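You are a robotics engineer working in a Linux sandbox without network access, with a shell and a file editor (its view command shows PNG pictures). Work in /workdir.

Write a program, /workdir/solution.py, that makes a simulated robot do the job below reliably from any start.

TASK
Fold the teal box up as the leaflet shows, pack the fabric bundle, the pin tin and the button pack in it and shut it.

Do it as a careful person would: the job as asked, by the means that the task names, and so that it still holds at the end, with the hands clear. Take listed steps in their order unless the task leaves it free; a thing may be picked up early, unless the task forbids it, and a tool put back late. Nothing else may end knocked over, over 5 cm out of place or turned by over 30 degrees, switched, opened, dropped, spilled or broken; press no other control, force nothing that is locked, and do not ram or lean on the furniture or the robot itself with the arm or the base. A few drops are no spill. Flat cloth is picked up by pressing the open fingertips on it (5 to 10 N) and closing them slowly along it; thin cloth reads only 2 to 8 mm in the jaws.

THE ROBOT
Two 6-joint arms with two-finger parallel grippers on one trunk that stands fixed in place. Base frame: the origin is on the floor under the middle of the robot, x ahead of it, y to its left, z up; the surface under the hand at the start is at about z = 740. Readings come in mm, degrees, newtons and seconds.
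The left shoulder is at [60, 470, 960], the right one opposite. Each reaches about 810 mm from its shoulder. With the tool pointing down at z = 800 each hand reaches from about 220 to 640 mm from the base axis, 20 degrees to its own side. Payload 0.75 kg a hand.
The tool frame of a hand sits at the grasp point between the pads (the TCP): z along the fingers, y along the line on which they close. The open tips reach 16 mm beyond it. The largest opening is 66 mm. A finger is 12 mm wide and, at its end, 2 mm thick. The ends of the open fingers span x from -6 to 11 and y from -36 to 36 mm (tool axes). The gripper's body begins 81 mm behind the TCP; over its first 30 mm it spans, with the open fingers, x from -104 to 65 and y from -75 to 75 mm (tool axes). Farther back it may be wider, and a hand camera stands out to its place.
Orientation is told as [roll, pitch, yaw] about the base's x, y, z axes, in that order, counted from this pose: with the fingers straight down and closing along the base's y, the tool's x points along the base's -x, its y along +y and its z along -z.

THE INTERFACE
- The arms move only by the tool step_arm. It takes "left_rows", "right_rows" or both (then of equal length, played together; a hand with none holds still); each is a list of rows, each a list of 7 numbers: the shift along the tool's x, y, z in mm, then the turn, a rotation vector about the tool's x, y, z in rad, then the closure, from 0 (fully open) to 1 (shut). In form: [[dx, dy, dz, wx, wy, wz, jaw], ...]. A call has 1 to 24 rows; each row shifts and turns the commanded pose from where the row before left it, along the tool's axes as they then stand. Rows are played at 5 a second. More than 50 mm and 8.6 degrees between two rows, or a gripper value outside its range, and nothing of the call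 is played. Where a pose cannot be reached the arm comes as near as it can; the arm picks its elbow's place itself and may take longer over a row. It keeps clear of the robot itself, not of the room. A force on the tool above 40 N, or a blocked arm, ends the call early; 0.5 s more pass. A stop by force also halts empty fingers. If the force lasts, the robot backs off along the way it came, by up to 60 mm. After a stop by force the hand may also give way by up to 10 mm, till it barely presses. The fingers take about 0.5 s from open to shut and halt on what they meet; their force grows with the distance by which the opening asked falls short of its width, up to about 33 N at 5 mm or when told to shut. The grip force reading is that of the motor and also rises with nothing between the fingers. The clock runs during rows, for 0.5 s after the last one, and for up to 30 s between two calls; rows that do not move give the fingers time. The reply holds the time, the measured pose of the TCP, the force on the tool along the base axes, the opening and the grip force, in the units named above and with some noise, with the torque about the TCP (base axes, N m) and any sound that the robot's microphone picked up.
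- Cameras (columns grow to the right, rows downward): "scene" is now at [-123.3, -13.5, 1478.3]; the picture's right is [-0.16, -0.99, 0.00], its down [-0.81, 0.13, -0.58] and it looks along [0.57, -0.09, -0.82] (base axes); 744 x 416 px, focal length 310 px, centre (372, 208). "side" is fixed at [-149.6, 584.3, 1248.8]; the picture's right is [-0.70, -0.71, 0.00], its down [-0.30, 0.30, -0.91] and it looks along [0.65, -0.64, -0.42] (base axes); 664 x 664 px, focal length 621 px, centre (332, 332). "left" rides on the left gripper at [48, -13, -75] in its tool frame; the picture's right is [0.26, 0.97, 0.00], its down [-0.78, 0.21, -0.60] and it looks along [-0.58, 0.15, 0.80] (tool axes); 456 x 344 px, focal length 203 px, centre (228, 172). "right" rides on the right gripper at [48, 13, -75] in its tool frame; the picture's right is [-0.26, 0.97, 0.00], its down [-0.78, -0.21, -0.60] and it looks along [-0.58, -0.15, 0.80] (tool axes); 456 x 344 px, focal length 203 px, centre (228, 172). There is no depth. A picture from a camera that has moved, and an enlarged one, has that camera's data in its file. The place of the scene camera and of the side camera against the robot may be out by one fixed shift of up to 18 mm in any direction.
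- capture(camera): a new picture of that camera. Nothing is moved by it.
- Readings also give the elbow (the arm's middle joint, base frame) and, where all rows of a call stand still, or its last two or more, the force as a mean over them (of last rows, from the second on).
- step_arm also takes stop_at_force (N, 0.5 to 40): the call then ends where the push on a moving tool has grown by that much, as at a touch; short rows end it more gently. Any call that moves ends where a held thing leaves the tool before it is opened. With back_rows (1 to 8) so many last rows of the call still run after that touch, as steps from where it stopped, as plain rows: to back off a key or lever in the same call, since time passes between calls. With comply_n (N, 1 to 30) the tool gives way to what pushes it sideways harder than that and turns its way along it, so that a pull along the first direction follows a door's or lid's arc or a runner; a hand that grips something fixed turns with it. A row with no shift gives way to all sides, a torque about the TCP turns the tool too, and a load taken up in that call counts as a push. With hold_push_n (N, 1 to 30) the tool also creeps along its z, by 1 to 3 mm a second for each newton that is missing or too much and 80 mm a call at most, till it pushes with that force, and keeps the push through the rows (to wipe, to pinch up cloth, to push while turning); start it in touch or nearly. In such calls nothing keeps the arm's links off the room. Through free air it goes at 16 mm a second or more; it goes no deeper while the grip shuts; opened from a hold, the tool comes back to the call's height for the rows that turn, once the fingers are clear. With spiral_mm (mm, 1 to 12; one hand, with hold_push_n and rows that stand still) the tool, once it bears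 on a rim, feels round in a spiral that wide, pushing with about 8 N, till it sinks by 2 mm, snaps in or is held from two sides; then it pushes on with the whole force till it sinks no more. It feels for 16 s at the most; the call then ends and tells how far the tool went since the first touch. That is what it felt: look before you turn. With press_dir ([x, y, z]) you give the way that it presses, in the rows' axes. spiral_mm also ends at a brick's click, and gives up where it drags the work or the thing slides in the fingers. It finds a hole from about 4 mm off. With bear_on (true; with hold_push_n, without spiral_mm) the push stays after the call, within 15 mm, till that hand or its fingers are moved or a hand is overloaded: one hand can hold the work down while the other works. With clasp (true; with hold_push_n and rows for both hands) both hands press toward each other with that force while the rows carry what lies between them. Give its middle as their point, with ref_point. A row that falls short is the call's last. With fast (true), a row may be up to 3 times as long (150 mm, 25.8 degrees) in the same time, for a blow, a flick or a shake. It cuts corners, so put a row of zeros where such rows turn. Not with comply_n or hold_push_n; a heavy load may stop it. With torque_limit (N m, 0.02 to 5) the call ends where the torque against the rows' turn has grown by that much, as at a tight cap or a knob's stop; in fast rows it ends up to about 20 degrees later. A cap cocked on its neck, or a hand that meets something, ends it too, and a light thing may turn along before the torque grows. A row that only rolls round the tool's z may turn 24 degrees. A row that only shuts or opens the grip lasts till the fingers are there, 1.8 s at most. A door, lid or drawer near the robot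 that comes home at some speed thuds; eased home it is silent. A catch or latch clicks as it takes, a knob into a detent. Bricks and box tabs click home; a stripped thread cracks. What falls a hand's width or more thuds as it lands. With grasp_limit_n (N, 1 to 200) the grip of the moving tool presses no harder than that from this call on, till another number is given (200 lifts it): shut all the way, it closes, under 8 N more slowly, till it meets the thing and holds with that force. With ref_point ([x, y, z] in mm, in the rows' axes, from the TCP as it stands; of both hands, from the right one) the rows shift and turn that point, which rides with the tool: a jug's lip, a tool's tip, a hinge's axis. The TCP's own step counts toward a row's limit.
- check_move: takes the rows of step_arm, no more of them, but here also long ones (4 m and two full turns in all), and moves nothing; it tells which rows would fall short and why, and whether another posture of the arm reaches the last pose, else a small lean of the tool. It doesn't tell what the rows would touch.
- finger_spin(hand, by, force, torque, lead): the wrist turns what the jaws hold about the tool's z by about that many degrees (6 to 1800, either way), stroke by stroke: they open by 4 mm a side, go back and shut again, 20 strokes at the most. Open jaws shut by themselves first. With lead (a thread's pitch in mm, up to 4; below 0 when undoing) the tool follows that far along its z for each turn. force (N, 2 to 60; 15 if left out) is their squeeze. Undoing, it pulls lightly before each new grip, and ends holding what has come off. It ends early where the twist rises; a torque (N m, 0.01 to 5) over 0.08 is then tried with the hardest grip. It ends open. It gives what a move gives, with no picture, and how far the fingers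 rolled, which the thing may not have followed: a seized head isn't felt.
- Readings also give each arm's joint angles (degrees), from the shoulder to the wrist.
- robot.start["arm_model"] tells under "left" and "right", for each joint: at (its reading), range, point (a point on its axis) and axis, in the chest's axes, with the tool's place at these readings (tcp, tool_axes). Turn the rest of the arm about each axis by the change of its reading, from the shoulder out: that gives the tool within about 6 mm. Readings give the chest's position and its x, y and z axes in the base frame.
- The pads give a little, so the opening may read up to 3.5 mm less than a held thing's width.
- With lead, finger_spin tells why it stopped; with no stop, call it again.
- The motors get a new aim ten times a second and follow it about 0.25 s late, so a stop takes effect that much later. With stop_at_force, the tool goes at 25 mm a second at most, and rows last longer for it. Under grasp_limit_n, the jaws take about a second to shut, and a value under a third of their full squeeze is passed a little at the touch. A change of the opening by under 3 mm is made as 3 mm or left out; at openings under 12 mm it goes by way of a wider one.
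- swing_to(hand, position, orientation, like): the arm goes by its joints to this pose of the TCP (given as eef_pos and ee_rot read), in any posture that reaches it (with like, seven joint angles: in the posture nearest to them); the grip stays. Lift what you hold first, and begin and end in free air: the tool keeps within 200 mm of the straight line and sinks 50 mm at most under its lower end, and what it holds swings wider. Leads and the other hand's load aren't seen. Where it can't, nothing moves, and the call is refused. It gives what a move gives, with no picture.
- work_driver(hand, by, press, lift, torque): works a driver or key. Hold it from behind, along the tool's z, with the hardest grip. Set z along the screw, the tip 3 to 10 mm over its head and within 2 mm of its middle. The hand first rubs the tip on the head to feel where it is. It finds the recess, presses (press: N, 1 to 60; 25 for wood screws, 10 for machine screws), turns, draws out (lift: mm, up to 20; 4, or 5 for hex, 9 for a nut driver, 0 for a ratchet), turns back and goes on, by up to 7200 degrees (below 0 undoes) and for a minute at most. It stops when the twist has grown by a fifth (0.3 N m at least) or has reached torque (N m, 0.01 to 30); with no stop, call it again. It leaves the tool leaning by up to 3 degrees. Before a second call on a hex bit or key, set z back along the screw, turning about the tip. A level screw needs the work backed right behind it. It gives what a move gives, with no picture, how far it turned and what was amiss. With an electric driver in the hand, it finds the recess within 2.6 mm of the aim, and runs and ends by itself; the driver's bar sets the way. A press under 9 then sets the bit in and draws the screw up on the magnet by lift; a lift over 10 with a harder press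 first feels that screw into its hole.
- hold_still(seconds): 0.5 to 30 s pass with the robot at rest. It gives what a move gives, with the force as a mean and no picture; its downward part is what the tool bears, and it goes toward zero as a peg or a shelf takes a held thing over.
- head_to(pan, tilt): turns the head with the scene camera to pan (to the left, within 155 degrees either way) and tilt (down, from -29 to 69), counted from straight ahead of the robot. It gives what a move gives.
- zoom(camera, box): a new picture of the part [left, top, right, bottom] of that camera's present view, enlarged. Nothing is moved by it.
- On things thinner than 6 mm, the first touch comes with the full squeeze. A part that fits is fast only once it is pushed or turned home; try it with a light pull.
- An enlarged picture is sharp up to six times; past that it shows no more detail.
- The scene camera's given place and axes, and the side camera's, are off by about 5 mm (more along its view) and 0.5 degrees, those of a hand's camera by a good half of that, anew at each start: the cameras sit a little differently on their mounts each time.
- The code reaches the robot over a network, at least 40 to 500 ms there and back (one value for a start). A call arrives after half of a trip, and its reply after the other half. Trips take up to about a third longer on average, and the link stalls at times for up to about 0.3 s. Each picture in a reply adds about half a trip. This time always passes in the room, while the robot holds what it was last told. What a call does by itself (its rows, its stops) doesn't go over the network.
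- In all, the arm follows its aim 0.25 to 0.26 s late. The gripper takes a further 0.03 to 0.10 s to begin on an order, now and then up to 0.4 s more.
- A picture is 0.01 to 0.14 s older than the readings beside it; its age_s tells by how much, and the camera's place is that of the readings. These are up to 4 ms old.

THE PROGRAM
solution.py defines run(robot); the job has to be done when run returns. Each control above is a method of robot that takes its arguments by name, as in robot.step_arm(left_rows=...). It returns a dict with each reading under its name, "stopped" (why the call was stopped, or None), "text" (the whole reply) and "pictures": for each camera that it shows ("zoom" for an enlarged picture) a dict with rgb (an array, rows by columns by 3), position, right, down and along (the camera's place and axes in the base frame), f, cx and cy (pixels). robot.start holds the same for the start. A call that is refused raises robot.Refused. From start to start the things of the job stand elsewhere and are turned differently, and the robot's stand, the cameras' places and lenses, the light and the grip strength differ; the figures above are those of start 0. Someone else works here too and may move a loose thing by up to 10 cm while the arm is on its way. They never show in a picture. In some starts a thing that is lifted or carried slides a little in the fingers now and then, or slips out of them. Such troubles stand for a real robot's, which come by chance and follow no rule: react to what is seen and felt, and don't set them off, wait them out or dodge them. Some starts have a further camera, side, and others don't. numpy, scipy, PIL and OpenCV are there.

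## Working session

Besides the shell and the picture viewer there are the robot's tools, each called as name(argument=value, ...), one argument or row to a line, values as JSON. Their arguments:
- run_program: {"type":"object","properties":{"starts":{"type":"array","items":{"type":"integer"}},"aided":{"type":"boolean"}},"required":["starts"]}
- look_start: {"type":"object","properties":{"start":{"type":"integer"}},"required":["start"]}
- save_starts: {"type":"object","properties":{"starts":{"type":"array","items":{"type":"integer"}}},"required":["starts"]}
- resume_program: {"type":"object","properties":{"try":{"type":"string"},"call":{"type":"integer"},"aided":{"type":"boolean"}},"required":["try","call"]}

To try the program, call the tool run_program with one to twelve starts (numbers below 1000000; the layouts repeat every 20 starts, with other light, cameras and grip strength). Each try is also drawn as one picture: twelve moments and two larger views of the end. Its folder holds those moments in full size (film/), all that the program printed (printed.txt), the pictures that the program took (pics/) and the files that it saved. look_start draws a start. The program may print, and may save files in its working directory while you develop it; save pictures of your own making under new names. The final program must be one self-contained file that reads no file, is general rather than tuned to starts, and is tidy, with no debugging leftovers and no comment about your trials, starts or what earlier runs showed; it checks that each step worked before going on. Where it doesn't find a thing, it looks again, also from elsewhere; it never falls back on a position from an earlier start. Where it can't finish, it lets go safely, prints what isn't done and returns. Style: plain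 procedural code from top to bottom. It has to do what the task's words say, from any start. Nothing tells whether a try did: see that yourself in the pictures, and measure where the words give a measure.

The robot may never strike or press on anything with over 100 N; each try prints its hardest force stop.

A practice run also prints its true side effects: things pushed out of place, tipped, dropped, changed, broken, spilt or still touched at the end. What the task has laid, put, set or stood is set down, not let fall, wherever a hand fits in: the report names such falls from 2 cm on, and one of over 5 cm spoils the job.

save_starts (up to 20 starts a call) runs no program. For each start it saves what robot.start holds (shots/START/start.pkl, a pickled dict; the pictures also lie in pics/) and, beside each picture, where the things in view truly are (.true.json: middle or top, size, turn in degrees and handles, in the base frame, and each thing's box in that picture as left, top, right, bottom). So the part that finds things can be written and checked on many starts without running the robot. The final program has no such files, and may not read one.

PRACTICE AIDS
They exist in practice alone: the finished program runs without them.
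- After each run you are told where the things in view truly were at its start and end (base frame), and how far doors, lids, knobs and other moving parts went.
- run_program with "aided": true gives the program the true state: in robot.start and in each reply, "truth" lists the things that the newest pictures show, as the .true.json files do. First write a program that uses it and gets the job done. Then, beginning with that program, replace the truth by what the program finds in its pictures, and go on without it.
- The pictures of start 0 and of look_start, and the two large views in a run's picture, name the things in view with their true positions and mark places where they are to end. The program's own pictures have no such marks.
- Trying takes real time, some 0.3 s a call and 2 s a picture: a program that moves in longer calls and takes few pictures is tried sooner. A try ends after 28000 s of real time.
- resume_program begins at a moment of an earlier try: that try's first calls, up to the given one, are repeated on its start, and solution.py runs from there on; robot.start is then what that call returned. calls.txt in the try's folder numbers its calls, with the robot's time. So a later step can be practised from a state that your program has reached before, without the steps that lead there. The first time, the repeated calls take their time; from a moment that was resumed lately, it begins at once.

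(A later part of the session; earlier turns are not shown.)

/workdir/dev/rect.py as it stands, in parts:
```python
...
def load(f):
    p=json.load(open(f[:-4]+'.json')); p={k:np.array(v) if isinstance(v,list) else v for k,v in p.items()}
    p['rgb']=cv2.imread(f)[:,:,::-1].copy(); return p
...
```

```bash
cd /workdir && cat dev/track.py && cat dev/dbg.py dev/f1.py mk.py
```

```text
# ---------------------------------------------------------------- the box as it is being folded

def mirrored(half):
    return half + [(-x, y) for x, y in reversed(half)]


# name: (panel it hangs on, a point of its crease, the way from the crease into the panel, outline), all on the flat blank
PANELS = {
    "floor": (None, None, None, mirrored([(81.5, -86.6), (81.5, 86.5)])),
    "front": ("floor", (0, -86.6), (0, -1), mirrored([(83, -137.8), (83, -86.6)])),
    "top": ("front", (0, -137.8), (0, -1), mirrored([(78.6, -144.4), (78.6, -137.8)])),
    "inner": ("top", (0, -144.4), (0, -1), mirrored([(75.7, -193), (78.3, -144.4)])),
    "back": ("floor", (0, 86.5), (0, 1), mirrored([(81.5, 86.5), (81.5, 137.4)])),
    "lid": ("back", (0, 137.4), (0, 1), mirrored([(77.2, 137.4), (77.2, 300.8)])),
    "flap": ("lid", (0, 300.8), (0, 1), mirrored([(72.3, 300.8), (60.7, 343.8)])),
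}
for sign, where in ((1, "near"), (-1, "far")):
    for name, parent, crease, way, corners in (
            ("side", "floor", (81.5, 0), (1, 0), [(81.5, -84), (132.5, -84), (132.5, 84), (81.5, 84)]),
            ("front ear", where + " side", (0, -83.2), (0, -1), [(85, -84), (85, -143), (120.3, -143), (130.3, -123), (130.3, -84)]),
            ("back ear", where + " side", (0, 83.2), (0, 1), [(85, 84), (130.3, 84), (130.3, 121.4), (120.3, 141.7), (85, 141.7)]),
            ("wing", "lid", (77.2, 0), (1, 0), [(77.2, 143.6), (91.8, 149), (111.8, 175), (120, 191.6), (120, 277.4), (77.2, 293.8)])):
        PANELS[f"{where} {name}"] = (parent, (sign * crease[0], crease[1]), (sign * way[0], way[1]), [(sign * x, y) for x, y in corners])


def panel_frame(name, angles):
    """Turn and shift that carry points of the flat blank to where the panel is, in the box's frame."""
    parent, crease, way, _ = PANELS[name]
    if parent is None:
        return np.eye(3), np.zeros(3)
    R, shift = panel_frame(parent, angles)
    crease = np.r_[crease, CARD / 2]
    fold = turn(np.radians(angles.get(name, 0.0)) * np.array([way[1], -way[0], 0]))
    return R @ fold, shift + R @ (crease - fold @ crease)


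def on_panel(name, angles, point):
    R, shift = panel_frame(name, angles)
    return np.asarray(point, float) @ R.T + shift


def cut_edges():
    """Points along the card's cut edges, each with its outward direction and the number of its panel."""
    points = []
    for number, (_, _, _, corners) in enumerate(PANELS.values()):
        corners = np.array(corners, float)
        for a, b in zip(corners, np.roll(corners, 1, 0)):
            outward = unit([b[1] - a[1], a[0] - b[0]])
            outward *= np.sign(outward @ (a - corners.mean(0)))
            count = max(1, round(np.linalg.norm(b - a) / EDGE_STEP))
            for s in (np.arange(count) + 0.5) / count:
                p = a + s * (b - a)
                if not any(inside_panel(other, p + 4 * outward) for other in PANELS if joined(other, list(PANELS)[number])):
                    points.append([*p, CARD / 2, *outward, 0, number])
    points = np.array(points)
    return points[:, :3], points[:, 3:6], points[:, 6].astype(int)


def joined(a, b):
    return PANELS[a][0] == b or PANELS[b][0] == a


def inside_panel(name, point):
    return cv2.pointPolygonTest(np.float32(PANELS[name][3]), (float(point[0]), float(point[1])), False) >= 0


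def panel_map():
    """The number of the panel at each square millimetre of the flat blank; -1 beside it."""
    numbers = np.full((750, 480), -1, np.int16)
    for number, (_, _, _, corners) in enumerate(PANELS.values()):
        cv2.fillPoly(numbers, [np.round(corners - MAP_CORNER).astype(np.int32)], number)
    return numbers


EDGE_STEP = 5.0
EDGES = cut_edges()
PANEL_MAP = panel_map()
SLABS = [np.array([(x, y, z) for x, y in corners for z in (0, CARD)]) for _, _, _, corners in PANELS.values()]


def balanced(picture):
    """The picture's colours as shares of the table's colour."""
    rgb = cv2.GaussianBlur(picture["rgb"].astype(np.float32), (0, 0), 0.6)
    light = rgb.min(2) > np.percentile(rgb.min(2), 70)
    return rgb / np.median(rgb[light], 0)


def box_evidence(picture):
    """Per pixel: how much it looks like a face of the card (or, below zero, like none), and like a cut edge."""
    rgb = balanced(picture)
    r, g, b = np.moveaxis(rgb, 2, 0)
    grey = rgb.mean(2)
    tint = (np.minimum(g, b) - r) / (grey + 0.08)
    face = np.clip((tint - 0.3) / 0.2, -1, 1)
    robot_part = cv2.morphologyEx(np.uint8((grey < 0.4) & (np.abs(tint) < 0.2)), cv2.MORPH_OPEN, np.ones((7, 7), np.uint8))
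    walled_in = ndimage.binary_fill_holes(ndimage.binary_closing(face > 0, iterations=3)) & (face < 0)
    patches = cv2.morphologyEx(np.uint8(walled_in), cv2.MORPH_OPEN, np.ones((7, 7), np.uint8))
    known = cv2.dilate(robot_part | patches, np.ones((5, 5), np.uint8)) == 0
    warm = (r - g) / (grey + 0.08)
    edge = np.clip(cv2.morphologyEx(warm, cv2.MORPH_TOPHAT, np.ones((9, 9), np.uint8)) / 0.3 - 0.4, -0.4, 1)
    return np.float32(face * known), np.float32(cv2.GaussianBlur(edge * known, (0, 0), 0.8))


def box_match(picture, evidence, place, angles):
    """How well the box, so placed and folded, explains the picture; in pixels."""
    origin, B = blank_frame(place)
    frames = [panel_frame(name, angles) for name in PANELS]
    turns = np.array([B @ R for R, _ in frames])
    shifts = np.array([origin + B @ shift for _, shift in frames])
    cover = np.zeros(evidence[0].shape, np.uint8)
    for slab, R, shift in zip(SLABS, turns, shifts):
        hull = cv2.convexHull(np.float32(project(picture, slab @ R.T + shift) - 0.5))
        cv2.fillConvexPoly(cover, np.int32(hull * 16), 1, shift=4)
    points, outward, owner = EDGES
    points = np.einsum("nij,nj->ni", turns[owner], points) + shifts[owner]
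    sight = picture["at"] - points
    distance = np.linalg.norm(sight, axis=1)
    facing = np.maximum((np.einsum("nij,nj->ni", turns[owner], outward) * sight).sum(1), 0) / distance
    flat, toward = (points - shifts[:, None]) @ turns, sight @ turns
    share = (CARD / 2 - flat[..., 2]) / np.where(np.abs(toward[..., 2]) < 1e-6, 1e-6, toward[..., 2])
    hit = np.clip(flat[..., :2] + share[..., None] * toward[..., :2] - MAP_CORNER, 0, [479, 749]).astype(int)
    hidden = ((share * distance > 2) & (PANEL_MAP[hit[..., 1], hit[..., 0]] == np.arange(len(PANELS))[:, None])).any(0)
    area = ~hidden * facing * CARD * EDGE_STEP * (picture["f"] / distance) ** 2
    pixels = project(picture, points)[:, ::-1].T - 0.5
    face, edge = (ndimage.map_coordinates(e, pixels, order=1) for e in evidence)
    return cv2.mean(evidence[0], cover)[0] * cv2.countNonZero(cover) + area @ (3 * edge - face), cover


def fit_box(picture, place, angles, free):
    """The place and the `free` angles that explain the picture best, and the share of the card that agrees."""
    evidence = box_evidence(picture)
    start = np.r_[place[:2], np.degrees(place[2]), [angles.get(name, 0.0) for name in free]]

    def unpack(x):
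        return np.r_[x[:2], np.radians(x[2])], {**angles, **dict(zip(free, x[3:]))}

    def score(x):
        return box_match(picture, evidence, *unpack(x))[0] - 0.5 * np.abs(x - start)[3:].sum()

    single = list(np.diag([1, 1, 0.4] + [1.2] * len(free)))
    ways = single + [single[2] + single[0] * k for k in (-0.8, 0.8)]
    ways += [single[3 + i] - k * single[3 + j] for i, a in enumerate(free) for j, b in enumerate(free) if PANELS[b][0] == a for k in (1, 1.4)]
    x, best = start, score(start)
    for step in (8, 4, "sweep", 4, 2, "sweep", 2, 1, 0.5, 0.25):
        if step == "sweep":
            for k in range(3, len(x)):
                best, x = max(((score(y), y) for y in [x] + [np.r_[x[:k], a, x[k + 1:]] for a in range(-4, 125, 3)]), key=lambda t: t[0])
            continue
        for _ in range(8):
            before = best
            for way in ways:
                for sign in (1, -1):
                    while (trial := score(x + sign * step * way)) > best:
                        x, best = x + sign * step * way, trial
            if best == before:
                break
    cover = box_match(picture, evidence, *unpack(x))[1] > 0
    return *unpack(x), np.sum(cover & (evidence[0] > 0)) / max(1, np.sum(cover & (evidence[0] != 0)))
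import pickle, time
np.set_printoptions(precision=1, suppress=True, linewidth=200)
TRUE={}; NC=[0]; DATA=[]; VERBOSE=[True]
NAMES={'right side':'near side','left side':'far side','right front ear':'near front ear','left front ear':'far front ear','right back ear':'near back ear','left back ear':'far back ear',
 'front wall':'front','wall top':'top','inner wall':'inner','back wall':'back','lid':'lid','lid flap':'flap','right lid wing':'near wing','left lid wing':'far wing'}
SHORT={'near side':'RS','far side':'LS','near front ear':'RFE','far front ear':'LFE','near back ear':'RBE','far back ear':'LBE','front':'FW','top':'WT','inner':'IW','back':'BW','lid':'L','flap':'LF','near wing':'RW','far wing':'LW'}
class Counting:
    def __init__(s,r): s.r=r; s.start=r.start; s.Refused=r.Refused
    def __getattr__(s,k):
        f=getattr(s.r,k)
        def g(**kw):
            o=f(**kw); NC[0]+=1
            if 'truth' in o and o.get('pictures'):
                TRUE.clear(); TRUE.update({t['name']:t for t in o['truth']})
            if o.get('stopped'): log('  stopped:',o['stopped'][:90])
            if o.get('heard'): log('  heard:',o['heard'])
            return o
        return g
def log(*a):
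    open('log.txt','a').write(f'[{NC[0]}] '+' '.join(map(str,a))+'\n')
def true_fold(): return {NAMES[n[9:]]:t['now'] for n,t in TRUE.items() if n[9:] in NAMES and 'now' in t}
def truth_line():
    t=TRUE.get('teal box'); f=true_fold()
    return (f"box {[int(x) for x in t['centre']]} y{t['yaw']:.0f} t{t['tilt']} " if t else '')+' '.join(f"{SHORT[n]}={f[n]:.0f}" for n in SHORT if n in f and abs(f[n])>1.5)
def hands_line():
    c,B=state['box']; o=[]
    for h in HANDS:
        p,R=tip(h); g=goal(h)
        if abs(p[1])<330: o.append(f"{h[0]} p={(B.T@(p-c)).round().astype(int)} e={(B.T@(p-g[0])).round().astype(int)} F={(B.T@np.array(state['reply'][h+'_wrist_force'])).round().astype(int)} w={state['reply'][h+'_width']}")
    return ' | '.join(o)
def debug(tag):
    if not VERBOSE[0]: return
    take('scene',*((on_box(0,-70,40),105) if folded('inner')<90 or folded('front')<80 else (on_box(0,80,70),180)))
    log(' ',tag+':',truth_line(),'|',hands_line())
def checkpoint():
    pickle.dump({k:v for k,v in state.items() if k not in('outline',) and not k.startswith('_')},open(f'ck{NC[0]}.pkl','wb')); log('CHECKPOINT')
real_locate=globals().get('locate')
def aided_locate(*names,expect={},expect_place=None):
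    import sys
    prior=dict(box=state['box'] if expect_place is None else blank_frame(expect_place),fold=dict(state['fold']),names=names,expect=expect)
    pic=take('scene',prior['box'][0]+prior['box'][1]@[0,70,50],220)
    keep=dict(TRUE)
    for n in names:
        if n not in true_fold():
            c=np.mean(PANELS[n][3],0); take('scene',prior['box'][0]+prior['box'][1]@on_panel(n,{**state['fold'],**expect},(*c,1.5)),30)
            keep.update(TRUE); TRUE.update(keep)
    t=TRUE['teal box']; state['box']=(np.array([*t['centre'][:2],740.]),rz(np.radians(t['yaw'])))
    state['fold'].update(expect); state['fold'].update(true_fold())
    tag=sys._getframe(1).f_code.co_name
    pickle.dump(dict(tag=tag,pic={k:pic[k] for k in('rgb','at','axes','f','cx','cy')},prior=prior,box=state['box'],fold=dict(state['fold']),truth=dict(TRUE),q={h:state[h]['q'] for h in HANDS}),open(f'loc{NC[0]}.pkl','wb'))
    log(tag+':',truth_line()); checkpoint()
def guarded(f):
    import traceback
    try: f()
    except Exception as e:
        fr=[x for x in traceback.extract_tb(e.__traceback__) if x.name not in('move','guarded','repeat_until','<lambda>')]
        print('FAILED',NC[0],repr(e)[:150],[f'{x.name}:{x.lineno}' for x in fr[-3:]]); log('FAILED',repr(e))
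        try: debug('failed')
        except Exception: pass
    print('end',NC[0],truth_line())
locate=aided_locate
def job():
    state['fold']={}
    log('cal',calibrate()); locate()
    raise_sides()
    tuck_ears()
    repeat_until(latched,close_front,"the front wall isn't latched",1)
    prepare_lid()
    shut_lid()
def run(r):
    begin(Counting(r)); guarded(job)
#!/usr/bin/env python3
"""mk.py exp.py [run call] : builds solution.py from dev parts; with run+call embeds that checkpoint (resume(r) restores it)"""
import sys,base64,glob,pickle,os,zlib
parts=[p for p in ('base','look','track','fold','pack') if os.path.exists(f'dev/{p}.py')]
s=''.join(open(f'dev/{p}.py').read() for p in parts)+open('dev/dbg.py').read()
if len(sys.argv)>2:
    f=glob.glob(f'runs/{sys.argv[2]}*/ck{sys.argv[3]}.pkl')[0]; st=pickle.load(open(f,'rb'))
    for k,v in list(st.items()):
        if k.endswith(' view'): st[k]=dict(v,rgb=v['rgb']*0)
    st.pop('dcam',None)
    import numpy as np
    for h in('left','right'): st[h]['push']=np.r_[st[h]['push'],0,0,0][:6]
    s+=f'''
CK={base64.b64encode(zlib.compress(pickle.dumps(st)))!r}
def resume(r):
    global robot
    import base64,zlib
    robot=Counting(r); NC[0]={sys.argv[3]}; state.update(pickle.loads(zlib.decompress(base64.b64decode(CK)))); state['outline']=outline_map()
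'''
    print(f)
open('solution.py','w').write(s+open(sys.argv[1]).read())
```

```bash
cd /workdir && cat dev/fold.py
```

```text
# ---------------------------------------------------------------- hands on the box

SIDES = {1: "near", -1: "far"}
ENDS = {-1: "front", 1: "back"}
SIDE_HINGE = 81.5
WALL = 51.0
FRONT_HINGE = -86.6
FRONT_LENGTH = 106.4
SANDWICH = -83.3
LID_HINGE = 137.4
LID_LENGTH = 163.4
WING_HINGE = 77.2
LID_SPOT = np.array([400.0, 15.0, np.radians(182)])


def on_box(*p):
    return state["box"][0] + state["box"][1] @ np.array(p, float)


def along_box(*v):
    return state["box"][1] @ np.array(v, float)


def folded(name):
    return state["fold"].get(name, 0.0)


def tool_on_box(lean_x, lean_y, across):
    """Tool axes whose top leans toward the box's +x and +y by these angles; the fingers close along `across`."""
    return axes(along_box(-np.tan(np.radians(lean_x)), -np.tan(np.radians(lean_y)), -1), along_box(*across))


def finger_at(point, R, gap, outward, depth=0):
    """The station that has the inner face of the finger on the `outward` side at `point`, `depth` above its end."""
    side = np.sign(R[:, 1] @ outward)
    return point - side * R[:, 1] * (gap / 2 + 0.07 * depth) + depth * R[:, 2], R, gap


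def lifted(station, by):
    return station[0] + [0, 0, by], *station[1:3]


def pushing(station, *force):
    return *station[:3], along_box(*force)


def aloft(hand, station, height, least=0):
    """A station `height` over the table above the given one, drawn in where the arm would be stretched out."""
    p, R, gap = lifted(station, max(least, TABLE + height - station[0][2]))
    return p + unit((SHOULDER[hand] - p) * [1, 1, 0]) * max(0, wrist_reach(hand, p, R) - 580), R, gap


def come_over(above=8, within=1.5, height=115, **stations):
    """Brings hands by a high way to `above` over their stations."""
    move(**{hand: aloft(hand, s, height, above) for hand, s in stations.items()}, swing=True, speed=45)
    move(**{hand: lifted(s, above) for hand, s in stations.items()}, within=within)


def park(*hands, height=120):
    """Takes the load off the hands, lifts them straight up and takes them out of the scene camera's way."""
    here = {hand: (*tip(hand), state[hand]["gap"]) for hand in hands}
    move(**{hand: [s, aloft(hand, s, height, 10)] for hand, s in here.items()}, speed=25)
    move(**{hand: rest_station(hand) for hand in hands}, swing=True, speed=45)


def pin_station(hand, x, y, lean_x, lean_y, gap=6):
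    return on_box(x, y, CARD + 1.5), tool_on_box(lean_x, lean_y, (1 if hand == "left" else -1, 0, 0)), gap


def hold_down(hand, station, force=18, sideways=0):
    move(**{hand: [station, pushing(station, sideways, 0, -force)]}, speed=8)


def wait(seconds):
    note(robot.hold_still(seconds=seconds))


def repeat_until(done, step, what, tries=3):
    for _ in range(tries):
        if done():
            return
        step()
    if not done():
        raise Trouble(what)


# ---------------------------------------------------------------- sides and ears

def side_of(side):
    return SIDES[side] + " side"


def tip_up(side):
    """Pins the opposite side panel and tips the blank up by this side's edge, so that the pinned crease takes a set."""
    keep_at_spot(14)
    hand, other, y, lean, grip, top = ("right", "left", 0, 0, 5, 38) if side > 0 else ("left", "right", -20, -27, 3, 46)
    R = tool_on_box(side * 9, lean, (-1, 0, 0))
    low = 0.4 - 5 * sind(lean)
    raised = WALL * sind(max(folded(side_of(side)), 0))
    depth = np.clip(raised - low, 0, 12)
    span = np.array([2 * SIDE_HINGE + np.sqrt(WALL ** 2 - raised ** 2), max(raised, low)])

    def edge(angle, inward=0, up=0, out=0):
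        x, z = rz(np.radians(angle))[:2, :2] @ (span + [out, 0])
        station = finger_at(on_box(side * (x - SIDE_HINGE), y, z), R, 50, along_box(side, 0, 0), depth)
        return pushing(station, -side * (inward * cosd(angle) + up * sind(angle)), 0, up * cosd(angle) - inward * sind(angle))

    pin = pin_station(other, -side * 90, y, *((-8, -28) if side > 0 else (16, 8)))
    come_over(within=1, **{hand: edge(0, out=10), other: pin})
    hold_down(other, pin, 20)
    down = -3.0 * (depth < 12)
    move(**{hand: edge(0, 0, down, 10)}, speed=4)
    move(**{hand: [edge(0, grip / 2, down), edge(0, grip, down / 2)], other: pushing(pin, side * grip * 0.7, 0, -20)}, speed=3)
    move(**{hand: [edge(3, grip, 0.5)] + [edge(a, grip, 1.5) for a in np.linspace(12, top, 4)]}, speed=9)
    debug("tipped")
    wait(2)
    move(**{hand: [edge(top - 15, grip / 2), edge(top / 3, 1), edge(2, 1), edge(2, out=14)], other: pushing(pin, 0, 0, -20)}, speed=10)
    park(*HANDS)
    locate("near side", "far side")


def fold_side(side):
    """Gets a finger under the raised edge of a side and folds it well past upright, for it springs back."""
    keep_at_spot(20)
    hand, other, y, lean = ("right", "left", 10, 15) if side > 0 else ("left", "right", -20, -28)
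    R = tool_on_box(side * 10, lean, (-1, 0, 0))
    name, start = side_of(side), folded(side_of(side))
    first = np.clip(WALL * sind(start) - 0.4 - 5 * sind(abs(lean)), 0, 14)

    def against(angle, force=1.0, out=0):
        depth = np.interp(angle, [35, 60, 70, 90], [first, 14, 14, 0])
        point = on_box(*on_panel(name, {name: angle}, (side * np.interp(angle, [70, 90], [132.5, 116.5]), y, 0)))
        station = finger_at(point + along_box(side * out, 0, 0), R, 30 + 2 * out, along_box(side, 0, 0), depth)
        return pushing(station, -side * force * sind(max(angle, 60)), 0, force * cosd(max(angle, 60)))

    pin = pin_station(other, -35, -30, 0, -30) if side > 0 else pin_station(other, 50, -5, 15, 22)
    come_over(within=1, **{hand: against(start, 0, 10), other: pin})
    hold_down(other, pin, 16, side)
    move(**{hand: [pushing(against(start, 0, 10), 0, 0, -1), pushing(against(start), -side * 2, 0, -1)]}, speed=4)
    move(**{hand: [against(a, 2 if a < 50 else 1) for a in np.linspace(start + 10, 150, 9)]}, speed=6)
    debug("side")
    wait(7)
    move(**{hand: [against(110, 0), against(85, 0), lifted(against(80, 0), 30)]}, speed=15)
    park(*HANDS)
    locate("near side", "far side", expect={name: 80})


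def raise_sides():
    repeat_until(lambda: folded("far side") > 5, lambda: tip_up(1), "the far side can't be lifted", 5)
    repeat_until(lambda: folded("near side") > 5, lambda: tip_up(-1), "the near side can't be lifted", 4)
    for side in (-1, 1):
        repeat_until(lambda: folded(side_of(side)) > 70, lambda: fold_side(side), f"the {side_of(side)} isn't up")


def ear_of(side, end):
    return f"{SIDES[side]} {ENDS[end]} ear"


def ear_station(side, end, angle):
    """The outer finger low against an ear that is folded by `angle`."""
    ear = ear_of(side, end)
    R = tool_on_box(0 if end < 0 else 5, end * 22, (-1, 0, 0))
    point = on_box(*on_panel(ear, {side_of(side): 86, ear: angle}, (side * 96, end * 125, 0)))
    point = point + along_box(0, end * 5 * min(angle / 20, 1), 0)
    return pushing(finger_at(point, R, 30, along_box(side, 0, 0)), -0.5 * side * cosd(angle), -0.5 * end * sind(angle), 0)


def fold_ears(end):
    """Sweeps those ears of one end that aren't in yet well past square, while the other hand holds the floor."""
    keep_at_spot(30)
    hand, other = ("left", "right") if end < 0 else ("right", "left")
    pin = pin_station(other, 0, 55, 0, 20, 46) if end < 0 else pin_station(other, 0, -30, 0, -25, 46)
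    come_over(**{other: pin})
    hold_down(other, pin)
    for side in SIDES:
        if folded(ear_of(side, end)) < 70:
            wide = finger_at(on_box(side * 114, end * 124, 17), ear_station(side, end, 0)[1], 54, along_box(side, 0, 0))
            come_over(48, 3, 90, **{hand: wide})
            move(**{hand: [wide] + [ear_station(side, end, a) for a in (0, 25, 50, 75, 100, 120, 141)]}, speed=7)
            wait(5)
            move(**{hand: [ear_station(side, end, a)[:3] for a in (105, 70)] + [lifted(ear_station(side, end, 65), 60)]}, speed=15)
    park(*HANDS)
    ears = [ear_of(side, end) for side in SIDES]
    locate("near side", "far side", *ears, expect=dict.fromkeys(ears, 82))


def tuck_ears():
    for end in (1, -1):
        repeat_until(lambda: min(folded(ear_of(side, end)) for side in SIDES) > 70, lambda: fold_ears(end),
                     f"the {ENDS[end]} ears aren't in")


# ---------------------------------------------------------------- the front wall

def near_wall_station(gap=0, x=SIDE_HINGE):
    return on_box(x, 30, 28), tool_on_box(0, 20, (-1, 0, 0)), gap


def pinch_near_wall():
    """Takes the near side between the right fingers, stands it upright and holds the tray down by it."""
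    x = SIDE_HINGE + 26 / np.tan(np.radians(np.clip(folded("near side"), 60, 90)))
    come_over(50, 2, right=near_wall_station(50, x + 3))
    move(right=[near_wall_station(50, x + 3), near_wall_station(24, x)], speed=12, within=1.5)
    move(right=[near_wall_station(0, x)] * 4, grasp_limit_n=20)
    move(right=near_wall_station(), speed=3, within=1)
    if not 0.5 < state["reply"]["right_width"] < 8:
        raise Trouble("the near side isn't between the fingers")


def raise_front():
    """Lifts the tray's front off the table, gets a finger under the front panels and folds them upright."""
    R = tool_on_box(0, -40, (0, -1, 0))
    held = near_wall_station()

    def under(point, depth=0):
        return finger_at(point, R, OPENING, along_box(0, -1, 0), depth)

    def against(angle, force=0.6):
        depth = np.interp(angle, [46, 60], [16, 0])
        length = FRONT_LENGTH - np.interp(angle, [46, 60], [0, 20])
        point = on_box(*on_panel("front", {"front": angle}, (25, FRONT_HINGE - length, 0)))
        return pushing(under(point, depth), 0, force * sind(angle), force * cosd(angle))

    come_over(6, left=under(on_box(25, -206, 3)))
    move(right=(held[0] + [0, 0, 12], turn(along_box(np.radians(-4), 0, 0)) @ held[1], 0), speed=3, within=1.5)
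    debug("lifted")
    move(left=[under(on_box(25, -206, 3)), under(on_box(25, -181, 3))], speed=5)
    move(left=against(10, 0), right=[held, pushing(held, 0, 0, -8)], speed=3)
    debug("lowered")
    move(left=[against(a) for a in (20, 33, 46, 60, 75, 89)], speed=7)
    debug("front up")
    wait(4)
    move(left=[against(60, 0), under(on_box(25, -175, 120))], speed=15)
    park("left", height=150)
    locate("front", "top", "inner", "near side", "far side", expect={"front": 42, "near side": 90})


def roll_over():
    """Folds the wall top over the ears, with both sides held upright, and the inner wall down against the front wall."""
    held = near_wall_station()

    def finger(x, y, z, gap, force=(0, 0, 0), lean=(-28, -24), roll=0):
        across = (-cosd(roll), -sind(roll), 0)
        return pushing(finger_at(on_box(x, y, z), tool_on_box(*lean, across), gap, -along_box(*across)), *force)

    press = (0, 0, -1.5)
    come_over(0, 2, 130, left=finger(-46, -180, 56, 66))
    move(left=[finger(-46, -140, 58, 66, (0, 0.5, 0)), finger(-46, -110, 71, 66, (0, 0.7, 0)), finger(-44, -86, 71, 66, (0, 1.2, 0))],
         right=pushing(held, -2.5, -0.7, -8), speed=5)
    debug("wall up")
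    move(left=[finger(-35, -86, 71, 52, (1, 1.2, 0))] * 2, speed=3)
    debug("side in")
    move(left=[finger(-35, -70, 67, 52, (1, 1, -1)), finger(-35, -62, 58, 52, (1, 0.5, -2))], speed=3)
    debug("top over")
    move(left=[finger(-38, -60, 56, 66, press), finger(-38, -60, 54, 66, press, (-24, -22), 10), finger(-44, -60, 54, 66, press, (-18, -18), 45),
               finger(-44, -60, 52, 56, press, (-8, -12), 90)], right=pushing(held, 0.5, 0, -8), speed=5)
    debug("rolled")
    move(left=[finger(-44, -57, 42, 44, press, (-6, -10), 90), finger(-44, -56, 34, 36, press, (-6, -6), 90),
               finger(-44, -56, 20, 34, press, (-6, -2), 90), finger(-44, -56, 6, 33, (0, 0, -1), (-6, 0), 90)], speed=4)
    debug("floor")
    move(left=[finger(-44, -64, 6, 25, lean=(-6, 0), roll=90), finger(-44, -72, 6, 17, lean=(-6, 0), roll=90)], speed=2)
    squeeze = (on_box(-44, SANDWICH, 6), tool_on_box(-6, 0, (0, -1, 0)), 0)
    move(left=[squeeze] * 4, grasp_limit_n=10)
    move(left=pushing(squeeze, 0, 0, -3))
    debug("squeezed")


def let_go(hand, gap=36):
    p, R = tip(hand)
    move(**{hand: [(p, R, state[hand]["gap"])] + [(p, R, gap)] * 2}, grasp_limit_n=200)


def press_tabs_home():
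    let_go("right")
    park("right")
    locate("front", "top", "inner", "near side", "far side", expect={"front": 90, "top": 75, "inner": 103, "near side": 90, "far side": 89})
    top = (on_box(62, SANDWICH + 1, 54), tool_on_box(22, 16, (1, 0, 0)), 2)
    move(right=(on_box(85, 30, 110), *top[1:]), swing=True)
    come_over(12, 1, 95, right=top)
    move(right=top, speed=3)
    for force in (10, 18, 25, 31):
        move(right=[pushing(top, 0, 0, -force)] * 2, speed=3)
        debug(f"press {force}")
        if "click" in state["reply"].get("heard", ""):
            break
    park("right", height=100)
    let_go("left", 40)
    park("left")
    locate("front", "top", "inner", "near side", "far side", expect={"front": 90, "top": 80, "inner": 99, "near side": 90, "far side": 89})


def latched():
    return folded("front") > 84 and folded("top") + folded("inner") > 168


def close_front():
    keep_at_spot(30)
    pinch_near_wall()
    repeat_until(lambda: folded("front") > 20, raise_front, "the front wall can't be raised")
    roll_over()
    press_tabs_home()


# ---------------------------------------------------------------- back wall, wings and flap

def on_lid(x, length, above=0, back=None, lid=None):
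    """A point `length` from the lid's crease and `above` its middle plane, on the side that ends up inside."""
    angles = {"back": folded("back") if back is None else back, "lid": folded("lid") if lid is None else lid}
    return on_box(*on_panel("lid", angles, (x, LID_HINGE + length, CARD / 2 + above)))


def tool_on_lid(rise, skew=0, roll=0):
    """Tool axes that point down along a panel rising by `rise` and close across its faces."""
    up, face = along_box(0, cosd(rise), sind(rise)), along_box(0, -sind(rise), cosd(rise))
    return turn(up * np.radians(roll)) @ axes(-cosd(skew) * up - sind(skew) * along_box(1, 0, 0), face)


def front_wall_station(box, gap=0, tilt=0):
    """The left fingers round the finished front wall of a box, tipped by `tilt` about its front edge."""
    origin, B = box
    T, edge = rx(np.radians(tilt)), np.array([0, -88.0, 0])
    return origin + B @ (edge + T @ ([0, SANDWICH, 14] - edge)), B @ T @ axes([0, 0, -1], (0, -1, 0)), gap


def pinch_front_wall():
    come_over(60, left=front_wall_station(state["box"], 40))
    move(left=[front_wall_station(state["box"], 40), front_wall_station(state["box"], 22)], speed=12, within=1)
    move(left=[front_wall_station(state["box"])] * 4, grasp_limit_n=20)
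    if not 4 < state["reply"]["left_width"] < 18:
        raise Trouble("the front wall isn't between the fingers")
    move(left=front_wall_station(blank_frame(LID_SPOT)), speed=8, swivel=3, within=1.5)
    state["box"] = blank_frame(LID_SPOT)


def lift_lid():
    """Tips the tray so that the lid leaves the table, and sets it down again with a finger under the lid."""
    def hook(y, z):
        return finger_at(on_box(0, y, z), tool_on_box(0, 48, (0, -1, 0)), 60, along_box(0, 1, 0))

    pinch_front_wall()
    move(left=front_wall_station(state["box"], tilt=18), speed=4, swivel=4, within=1.5)
    debug("tilted")
    move(right=hook(385, 70), swing=True)
    move(right=[hook(372, 10), hook(318, 10), hook(315, 50)], speed=10)
    move(left=pushing(front_wall_station(state["box"]), 0, 0, -10), speed=4)
    debug("down")
    move(right=[hook(300, 90), hook(275, 140)], speed=10)
    wait(2)
    debug("hooked")
    move(right=[hook(305, 85), hook(330, 45), hook(385, 45)], speed=15)
    let_go("left")
    park(*HANDS)
    locate("back", "lid", "flap", expect={"back": 5, "lid": 20})


def pin_tray():
    pin = pin_station("left", 0, 35, 0, -32, OPENING)
    come_over(8, 2, left=pin)
    hold_down("left", pin, 20)


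def reach_for_lid(station):
    """Brings the right hand to a station beyond the lid's end by a way that stays behind the lid."""
    move(right=(station[0] + along_box(0, 40, 40), *station[1:3]), swing=True)
    move(right=station, within=3)


def leave_lid():
    p, R = tip("right")
    move(right=(p + along_box(0, 30, 30), R, state["right"]["gap"]))
    move(right=rest_station("right"), swing=True, speed=45)


def raise_back():
    """Pinches the lid and pulls it up taut, which folds the back wall rather than the lid's weaker crease."""
    back, lid = folded("back"), folded("lid")

    def grip(back, lid, gap=0, pull=0, length=150):
        station = on_lid(0, length, 0, back, lid), tool_on_lid(back + lid, 16), gap
        return pushing(station, 0, pull * cosd(back + lid), pull * sind(back + lid))

    reach_for_lid(grip(back, lid, 56, length=228))
    move(right=[grip(back, lid, 50), grip(back, lid, 14)], speed=15, within=2)
    move(right=[grip(back, lid)] * 3, grasp_limit_n=200)
    move(right=[grip(b, 12, pull=4) for b in np.linspace(back + 15, 91, 4)], speed=10)
    debug("back up")
    wait(4)
    move(right=[grip(70, 15), grip(48, 18), grip(48, 18, 50), grip(42, 18, 50)], speed=12)
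    move(right=grip(42, 18, 56, length=228), speed=20)
    leave_lid()
    locate("back", "lid", "flap", expect={"back": 38, "lid": 20})


def wing_of(side):
    return SIDES[side] + " wing"


def roll_wing(side):
    """Pinches a wing and turns it about its crease."""
    rise = folded("back") + folded("lid")
    start = folded(wing_of(side))

    def wing(angle, gap=0, length=126, out=32):
        return on_lid(side * (WING_HINGE + out * cosd(angle)), length, out * sind(angle)), tool_on_lid(rise, side * angle / 6, -side * angle), gap

    reach_for_lid(wing(start, 50, 225, 40))
    move(right=[wing(start, 50, 160, 40), wing(start, 30)], speed=25, within=2)
    move(right=[wing(start)] * 4, grasp_limit_n=8)
    move(right=[wing(a) for a in np.linspace(start, 122, 5)], speed=6)
    wait(2)
    move(right=[wing(100), wing(82), wing(77, 20), wing(72, 20), wing(72, 20, 165), wing(72, 20, 225)], speed=15, grasp_limit_n=200)
    leave_lid()
    locate("back", "lid", "flap", wing_of(side), expect={wing_of(side): 66})


def sweep_wing(side):
    """With one finger behind the lid, wipes the half-folded wing down onto it with the other."""
    R = tool_on_lid(folded("back") + folded("lid"))

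    def jaws(x, gap, behind, length=118):
        return on_lid(side * x, length, gap / 2 - CARD / 2 - behind), R, gap

    reach_for_lid(jaws(132, 46, 17, 215))
    move(right=jaws(125, 46, 17), speed=20, within=2)
    move(right=[pushing(s, -1.5 * side, 0, 0) for s in (jaws(100, 46, 17), jaws(75, 44, 14), jaws(48, 36, 2))] + [jaws(44, 22, 0)] * 2, speed=6)
    debug("swept")
    wait(4)
    move(right=[jaws(50, 40, 0), jaws(55, 62, 6), jaws(55, 62, 6, 228)], speed=20)
    leave_lid()
    locate("back", "lid", "flap", wing_of(side), expect={wing_of(side): 87})


def fold_flap():
    rise, start = folded("back") + folded("lid"), folded("flap")

    def flap(angle, gap=0, out=26):
        return on_lid(0, LID_LENGTH + out * cosd(angle), out * sind(angle)), tool_on_lid(rise + angle, 15 + 25 * (angle / 120) ** 2), gap

    reach_for_lid(flap(start, 50, 70))
    move(right=flap(start, 30), speed=20, within=2)
    move(right=[flap(start)] * 4, grasp_limit_n=8)
    move(right=[flap(a) for a in np.linspace(start, 120, 5)], speed=6)
    debug("flap")
    wait(4)
    move(right=[flap(95), flap(78), flap(73, 20), flap(68, 24), flap(68, 24, 70)], speed=15, grasp_limit_n=200)
    move(right=lifted(goal("right"), 40))
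    leave_lid()
    locate("back", "lid", "flap", expect={"flap": 67})


def prepare_lid():
    repeat_until(lambda: folded("back") + folded("lid") > 10, lift_lid, "the lid can't be lifted off the table")
    pin_tray()
    repeat_until(lambda: folded("back") > 22, raise_back, "the back wall can't be raised")
    for side in SIDES:
        repeat_until(lambda: folded(wing_of(side)) > 50, lambda: roll_wing(side), f"the {wing_of(side)} can't be folded")
        repeat_until(lambda: folded(wing_of(side)) > 80, lambda: sweep_wing(side), f"the {wing_of(side)} doesn't stay folded")
    repeat_until(lambda: folded("flap") > 55, fold_flap, "the flap doesn't stay folded")
    park("left")
    locate("back", "lid")


# ---------------------------------------------------------------- shutting

def shut_lid():
    """The right fingers cradle back wall and lid from behind; the left backs the tray, then steers the flap in and presses."""
    back, lid = folded("back"), folded("lid")
    stop = (on_box(0, -90.5, 44), tool_on_box(0, -45, (0, -1, 0)), 0)

    def behind(point, rise, gap, finger, force=0):
        return pushing(finger_at(point, tool_on_box(0, 90 - rise, (0, -1, 0)), gap, along_box(0, 0, finger)), 0, -force, 0)

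    def cradle(ajar, force):
        rise = np.degrees(np.arccos((1.5 - 1.5 * sind(ajar) + 16.4 * cosd(ajar)) / 64)) - ajar
        return behind(on_box(0, 89, 36), rise, 64, -1, force)

    def on_flap(ajar, angle, force=0, out=0):
        point = on_panel("flap", {"back": 90, "lid": 90 - ajar, "flap": angle}, (0, LID_HINGE + LID_LENGTH + 25, -1 - out))
        return pushing((on_box(*point), tool_on_box(0, -50, (0, -1, 0)), 0), 0, force * cosd(20), -force * sind(20))

    come_over(0, 3, 95, left=(on_box(0, -105, 44), *stop[1:]))
    move(left=stop, speed=10, within=1)
    first = behind(on_lid(0, 75, -14), 18, 14, 1)
    move(right=(first[0] + along_box(0, 130, 60), *first[1:3]), swing=True)
    move(right=[(first[0] + along_box(0, 70, 0), *first[1:3]), first], within=3)
    steps = zip(np.linspace(back, 90, 4)[1:3], (66, 58), (20, 22), (44, 64))
    move(right=[behind(on_lid(0, length, -2.5, b, lid + 2), rise, gap, 1, 0.4) for b, length, rise, gap in steps], speed=7)
    move(right=[cradle(ajar, 0.8) for ajar in np.linspace(min(60, 88 - lid), 28, 4)], speed=6, swivel=3)
    debug("cradled")
    flap = folded("flap")
    move(right=cradle(28, 0.3), left=[(on_box(0, -120, 70), *stop[1:]), (on_box(0, -125, 130), *stop[1:])])
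    move(left=on_flap(28, flap, out=12), within=1.5)
    move(right=[cradle(28, 0.3), cradle(28, 1.5), cradle(28, 2), cradle(28, 2)],
         left=[on_flap(28, flap), on_flap(28, flap + 7, 1.5), on_flap(26, 92, 2), on_flap(24, 104, 2)], speed=4)
    debug("flap in")
    move(right=cradle(14, 2), left=on_flap(11, 102, 2), speed=4, swivel=2)
    debug("lowered")
    move(right=cradle(10, 0.3), left=(on_box(0, -100, 85), *on_flap(11, 102)[1:3]), speed=8)
    R = tool_on_box(0, -25, (0, -1, 0))
    move(left=[(on_box(0, -90, 125), R, 0), (on_box(0, -55, 105), R, 0)])
    move(left=[(on_box(0, -58, 58), R, 0), pushing((on_box(0, -58, 54), R, 0), 0, 0, -2)], speed=5)
    debug("pressed")
    p, R = tip("right")
    move(right=(p + along_box(0, 50, 40), R, 64))
    park(*HANDS)
    locate("back", "lid", expect={"back": 90, "lid": 90, "flap": 88})


def keep_at_spot(within):
    """Slides the box back to where both hands reach it, if it has strayed."""
    for _ in range(3):
        if off_spot(box_place()) < within:
            return
        drag_blank(box_place())
        locate(expect_place=SPOT)
    raise Trouble("the box can't be slid to where both hands reach it")


def box_place():
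    origin, B = state["box"]
    return np.array([origin[0], origin[1], np.arctan2(B[1, 0], B[0, 0])])
```

```bash
cd /workdir && ls /tmp/old.pkl; cat dev/olddata.py; nproc; free -g; cat mont.py; ls runs | tail -20
```

```text
/tmp/old.pkl
"""builds /tmp/old.pkl from earlier experiment runs: pictures + printed truth"""
import glob,json,re,pickle,numpy as np,cv2
G={'__name__':'x'}; exec(open('/workdir/solution.py').read(),G); st=G['state']
N={'RS':'near side','LS':'far side','RFE':'near front ear','LFE':'far front ear','RBE':'near back ear','LBE':'far back ear','FW':'front','WT':'top','IW':'inner','BW':'back','L':'lid','LF':'flap','RLW':'near wing','LLW':'far wing'}
st.update(pickle.load(open('/workdir/runs/020_start7/ck77.pkl','rb')))
out=[]; fold={}
for r in '022 024 025 026 027 029 037 039 040 041 049 050'.split():
    d=f'/workdir/runs/{r}_start7'; lines=[l for l in open(d+'/printed.txt') if ': box [' in l]
    pics=sorted(glob.glob(d+'/pics/*_zoom.png'))[-len(lines):]
    if r=='026': fold={}
    for l,p in zip(lines,pics):
        m=re.search(r'\[(\d+)\] (.*): box \[(.*)\] y(\S+) t(\d+)(.*)',l); c=[float(x) for x in m[3].split(',')]
        listed={N[k]:float(v) for k,v in re.findall(r'(\w+)=(-?\d+)',m[6])}; fold.update(listed)
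        if int(m[5])>1: continue
        j=json.load(open(p[:-3]+'json')); j=j.get('camera',j)
        pic=dict(j,rgb=cv2.imread(p)[...,::-1].copy()); pic['at'],pic['axes']=G['camera_pose']('scene',pic)
        out.append(dict(id=f'{r}/{m[1]}',tag=m[2],pic=pic,place=np.array([c[0],c[1],np.radians(float(m[4]))]),fold=dict(fold),listed=listed))
pickle.dump(out,open('/tmp/old.pkl','wb')); print(len(out),[(d['id'],d['tag']) for d in out if d['tag']])
2
               total        used        free      shared  buff/cache   available
Mem:               3           0           3           0           0           3
Swap:              0           0           0
import sys
from PIL import Image, ImageDraw
def mont(files, out, cols=2, scale=1.0, labels=None):
    ims=[Image.open(f).convert('RGB') for f in files]
    w=int(max(i.width for i in ims)*scale); h=int(max(i.height for i in ims)*scale)
    rows=(len(ims)+cols-1)//cols
    M=Image.new('RGB',(w*cols,h*rows))
    for k,i in enumerate(ims):
        i=i.resize((int(i.width*scale),int(i.height*scale)),Image.LANCZOS)
        ImageDraw.Draw(i).text((3,3),labels[k] if labels else files[k][-30:],fill=(255,255,0))
        M.paste(i,((k%cols)*w,(k//cols)*h))
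    M.save(out)
if __name__=='__main__':
    mont(sys.argv[4:],sys.argv[1],int(sys.argv[2]),float(sys.argv[3]))
036_start7
037_start7
038_start7
039_start7
040_start7
041_start7
042_start7
043_start7
044_start7
045_start7
046_start7
047_start7
048_start7
049_start7
050_start7
051_start13
051_start2
051_start7
052_start13
052_start2
```

```bash
cd /workdir && cat > dev/tt.py <<'EOF'
"""test tracker on old data: tt.py id[,id..] free names"""
import sys,pickle,time,numpy as np,cv2
sys.path.insert(0,'/workdir')
G={'__name__':'x'}; exec(''.join(open(f'/workdir/dev/{p}.py').read() for p in('base','look','track')),G)
np.set_printoptions(precision=1,suppress=True,linewidth=200)
SH={'near side':'RS','far side':'LS','near front ear':'RFE','far front ear':'LFE','near back ear':'RBE','far back ear':'LBE','front':'FW','top':'WT','inner':'IW','back':'BW','lid':'L','flap':'LF','near wing':'RW','far wing':'LW'}
LG={v:k for k,v in SH.items()}
def draw(pic,place,ang,col=(255,0,0),img=None):
    img=pic['rgb'].copy() if img is None else img
    o,B=G['blank_frame'](place)
    for n,(_,_,_,c) in G['PANELS'].items():
        P=G['on_panel'](n,ang,np.c_[np.array(c),np.full(len(c),1.5)])@B.T+o
        cv2.polylines(img,[np.int32((G['project'](pic,P)-0.5)*16)],True,col,1,cv2.LINE_AA,4)
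    return img
def evimg(pic):
    f,e=G['box_evidence'](pic)
    return np.uint8(np.dstack([np.clip(e,0,1)*255,(f+1)*100,(f+1)*100]))
if __name__=='__main__':
    D={d['id']:d for d in pickle.load(open('/tmp/old.pkl','rb'))}
    rng=np.random.default_rng(0); ims=[]
    for spec in sys.argv[1:]:
        i,fr=spec.split(':'); d=D[i]; free=[LG[k] for k in fr.split(',') if k]
        pl=d['place']+rng.normal(size=3)*[8,8,0.04]; a={**d['fold'],**{n:d['fold'].get(n,0)+rng.normal()*12 for n in free}}
        t=time.time(); p,ang,ag=G['fit_box'](d['pic'],pl,a,free)[:3]
        print(i,d['tag'],d['pic']['rgb'].shape,f'{time.time()-t:.1f}s',(p-d['place'])*[1,1,57.3],f'{ag:.3f}',' '.join(f"{SH[n]}={ang[n]:.0f}/{d['fold'].get(n,0):.0f}" for n in free))
        ims.append(np.hstack([draw(d['pic'],p,ang),evimg(d['pic'])]))
    w=max(i.shape[1] for i in ims)
    cv2.imwrite('/tmp/tt.png',np.vstack([np.pad(i,((0,0),(0,w-i.shape[1]),(0,0))) for i in ims[:4]])[...,::-1])
EOF
python3 dev/tt.py 022/120:RS,LS 024/180:RS,LS 026/233:RS,LS,RFE,LFE,RBE,LBE 039/329:FW,WT,IW,RS,LS 040/364:BW,L,LF 041/393:BW,L,LF 049/423:BW,L,LF,RW 049/458:BW,L,LF,RW,LW 050/502:BW,L
```

```text
022/120 end (416, 744, 3) 0.5s [-0.5  0.4 -0.5] 0.961 RS=12/9 LS=36/33
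024/180 end (416, 744, 3) 0.5s [-1.   0.9 -0.2] 0.961 RS=12/9 LS=-6/83
026/233 ear (416, 744, 3) 1.2s [ 2.6  1.3 -0.3] 0.957 RS=72/73 LS=80/76 RFE=82/82 LFE=82/81 RBE=80/82 LBE=79/82
039/329 rel (416, 744, 3) 1.0s [ 2.4 -0.  -0.2] 0.945 FW=89/90 WT=70/80 IW=48/99 RS=91/91 LS=88/89
040/364 rest (416, 744, 3) 0.8s [ 2.  -0.7  0.5] 0.960 BW=1/4 L=20/18 LF=1/1
041/393 rest (416, 744, 3) 0.8s [ 1.7 -0.3  0.4] 0.945 BW=28/31 L=23/20 LF=1/1
049/423 rel (416, 744, 3) 1.3s [  1.8 -24.1  -1.7] 0.908 BW=73/39 L=-17/19 LF=6/1 RW=63/67
049/458 rel (416, 744, 3) 2.1s [ 1.9 -1.3 -0.5] 0.921 BW=24/26 L=28/26 LF=63/67 RW=187/90 LW=86/86
050/502 wait (416, 744, 3) 0.5s [ 2.1 -5.1 -0.5] 0.920 BW=106/90 L=73/92
```

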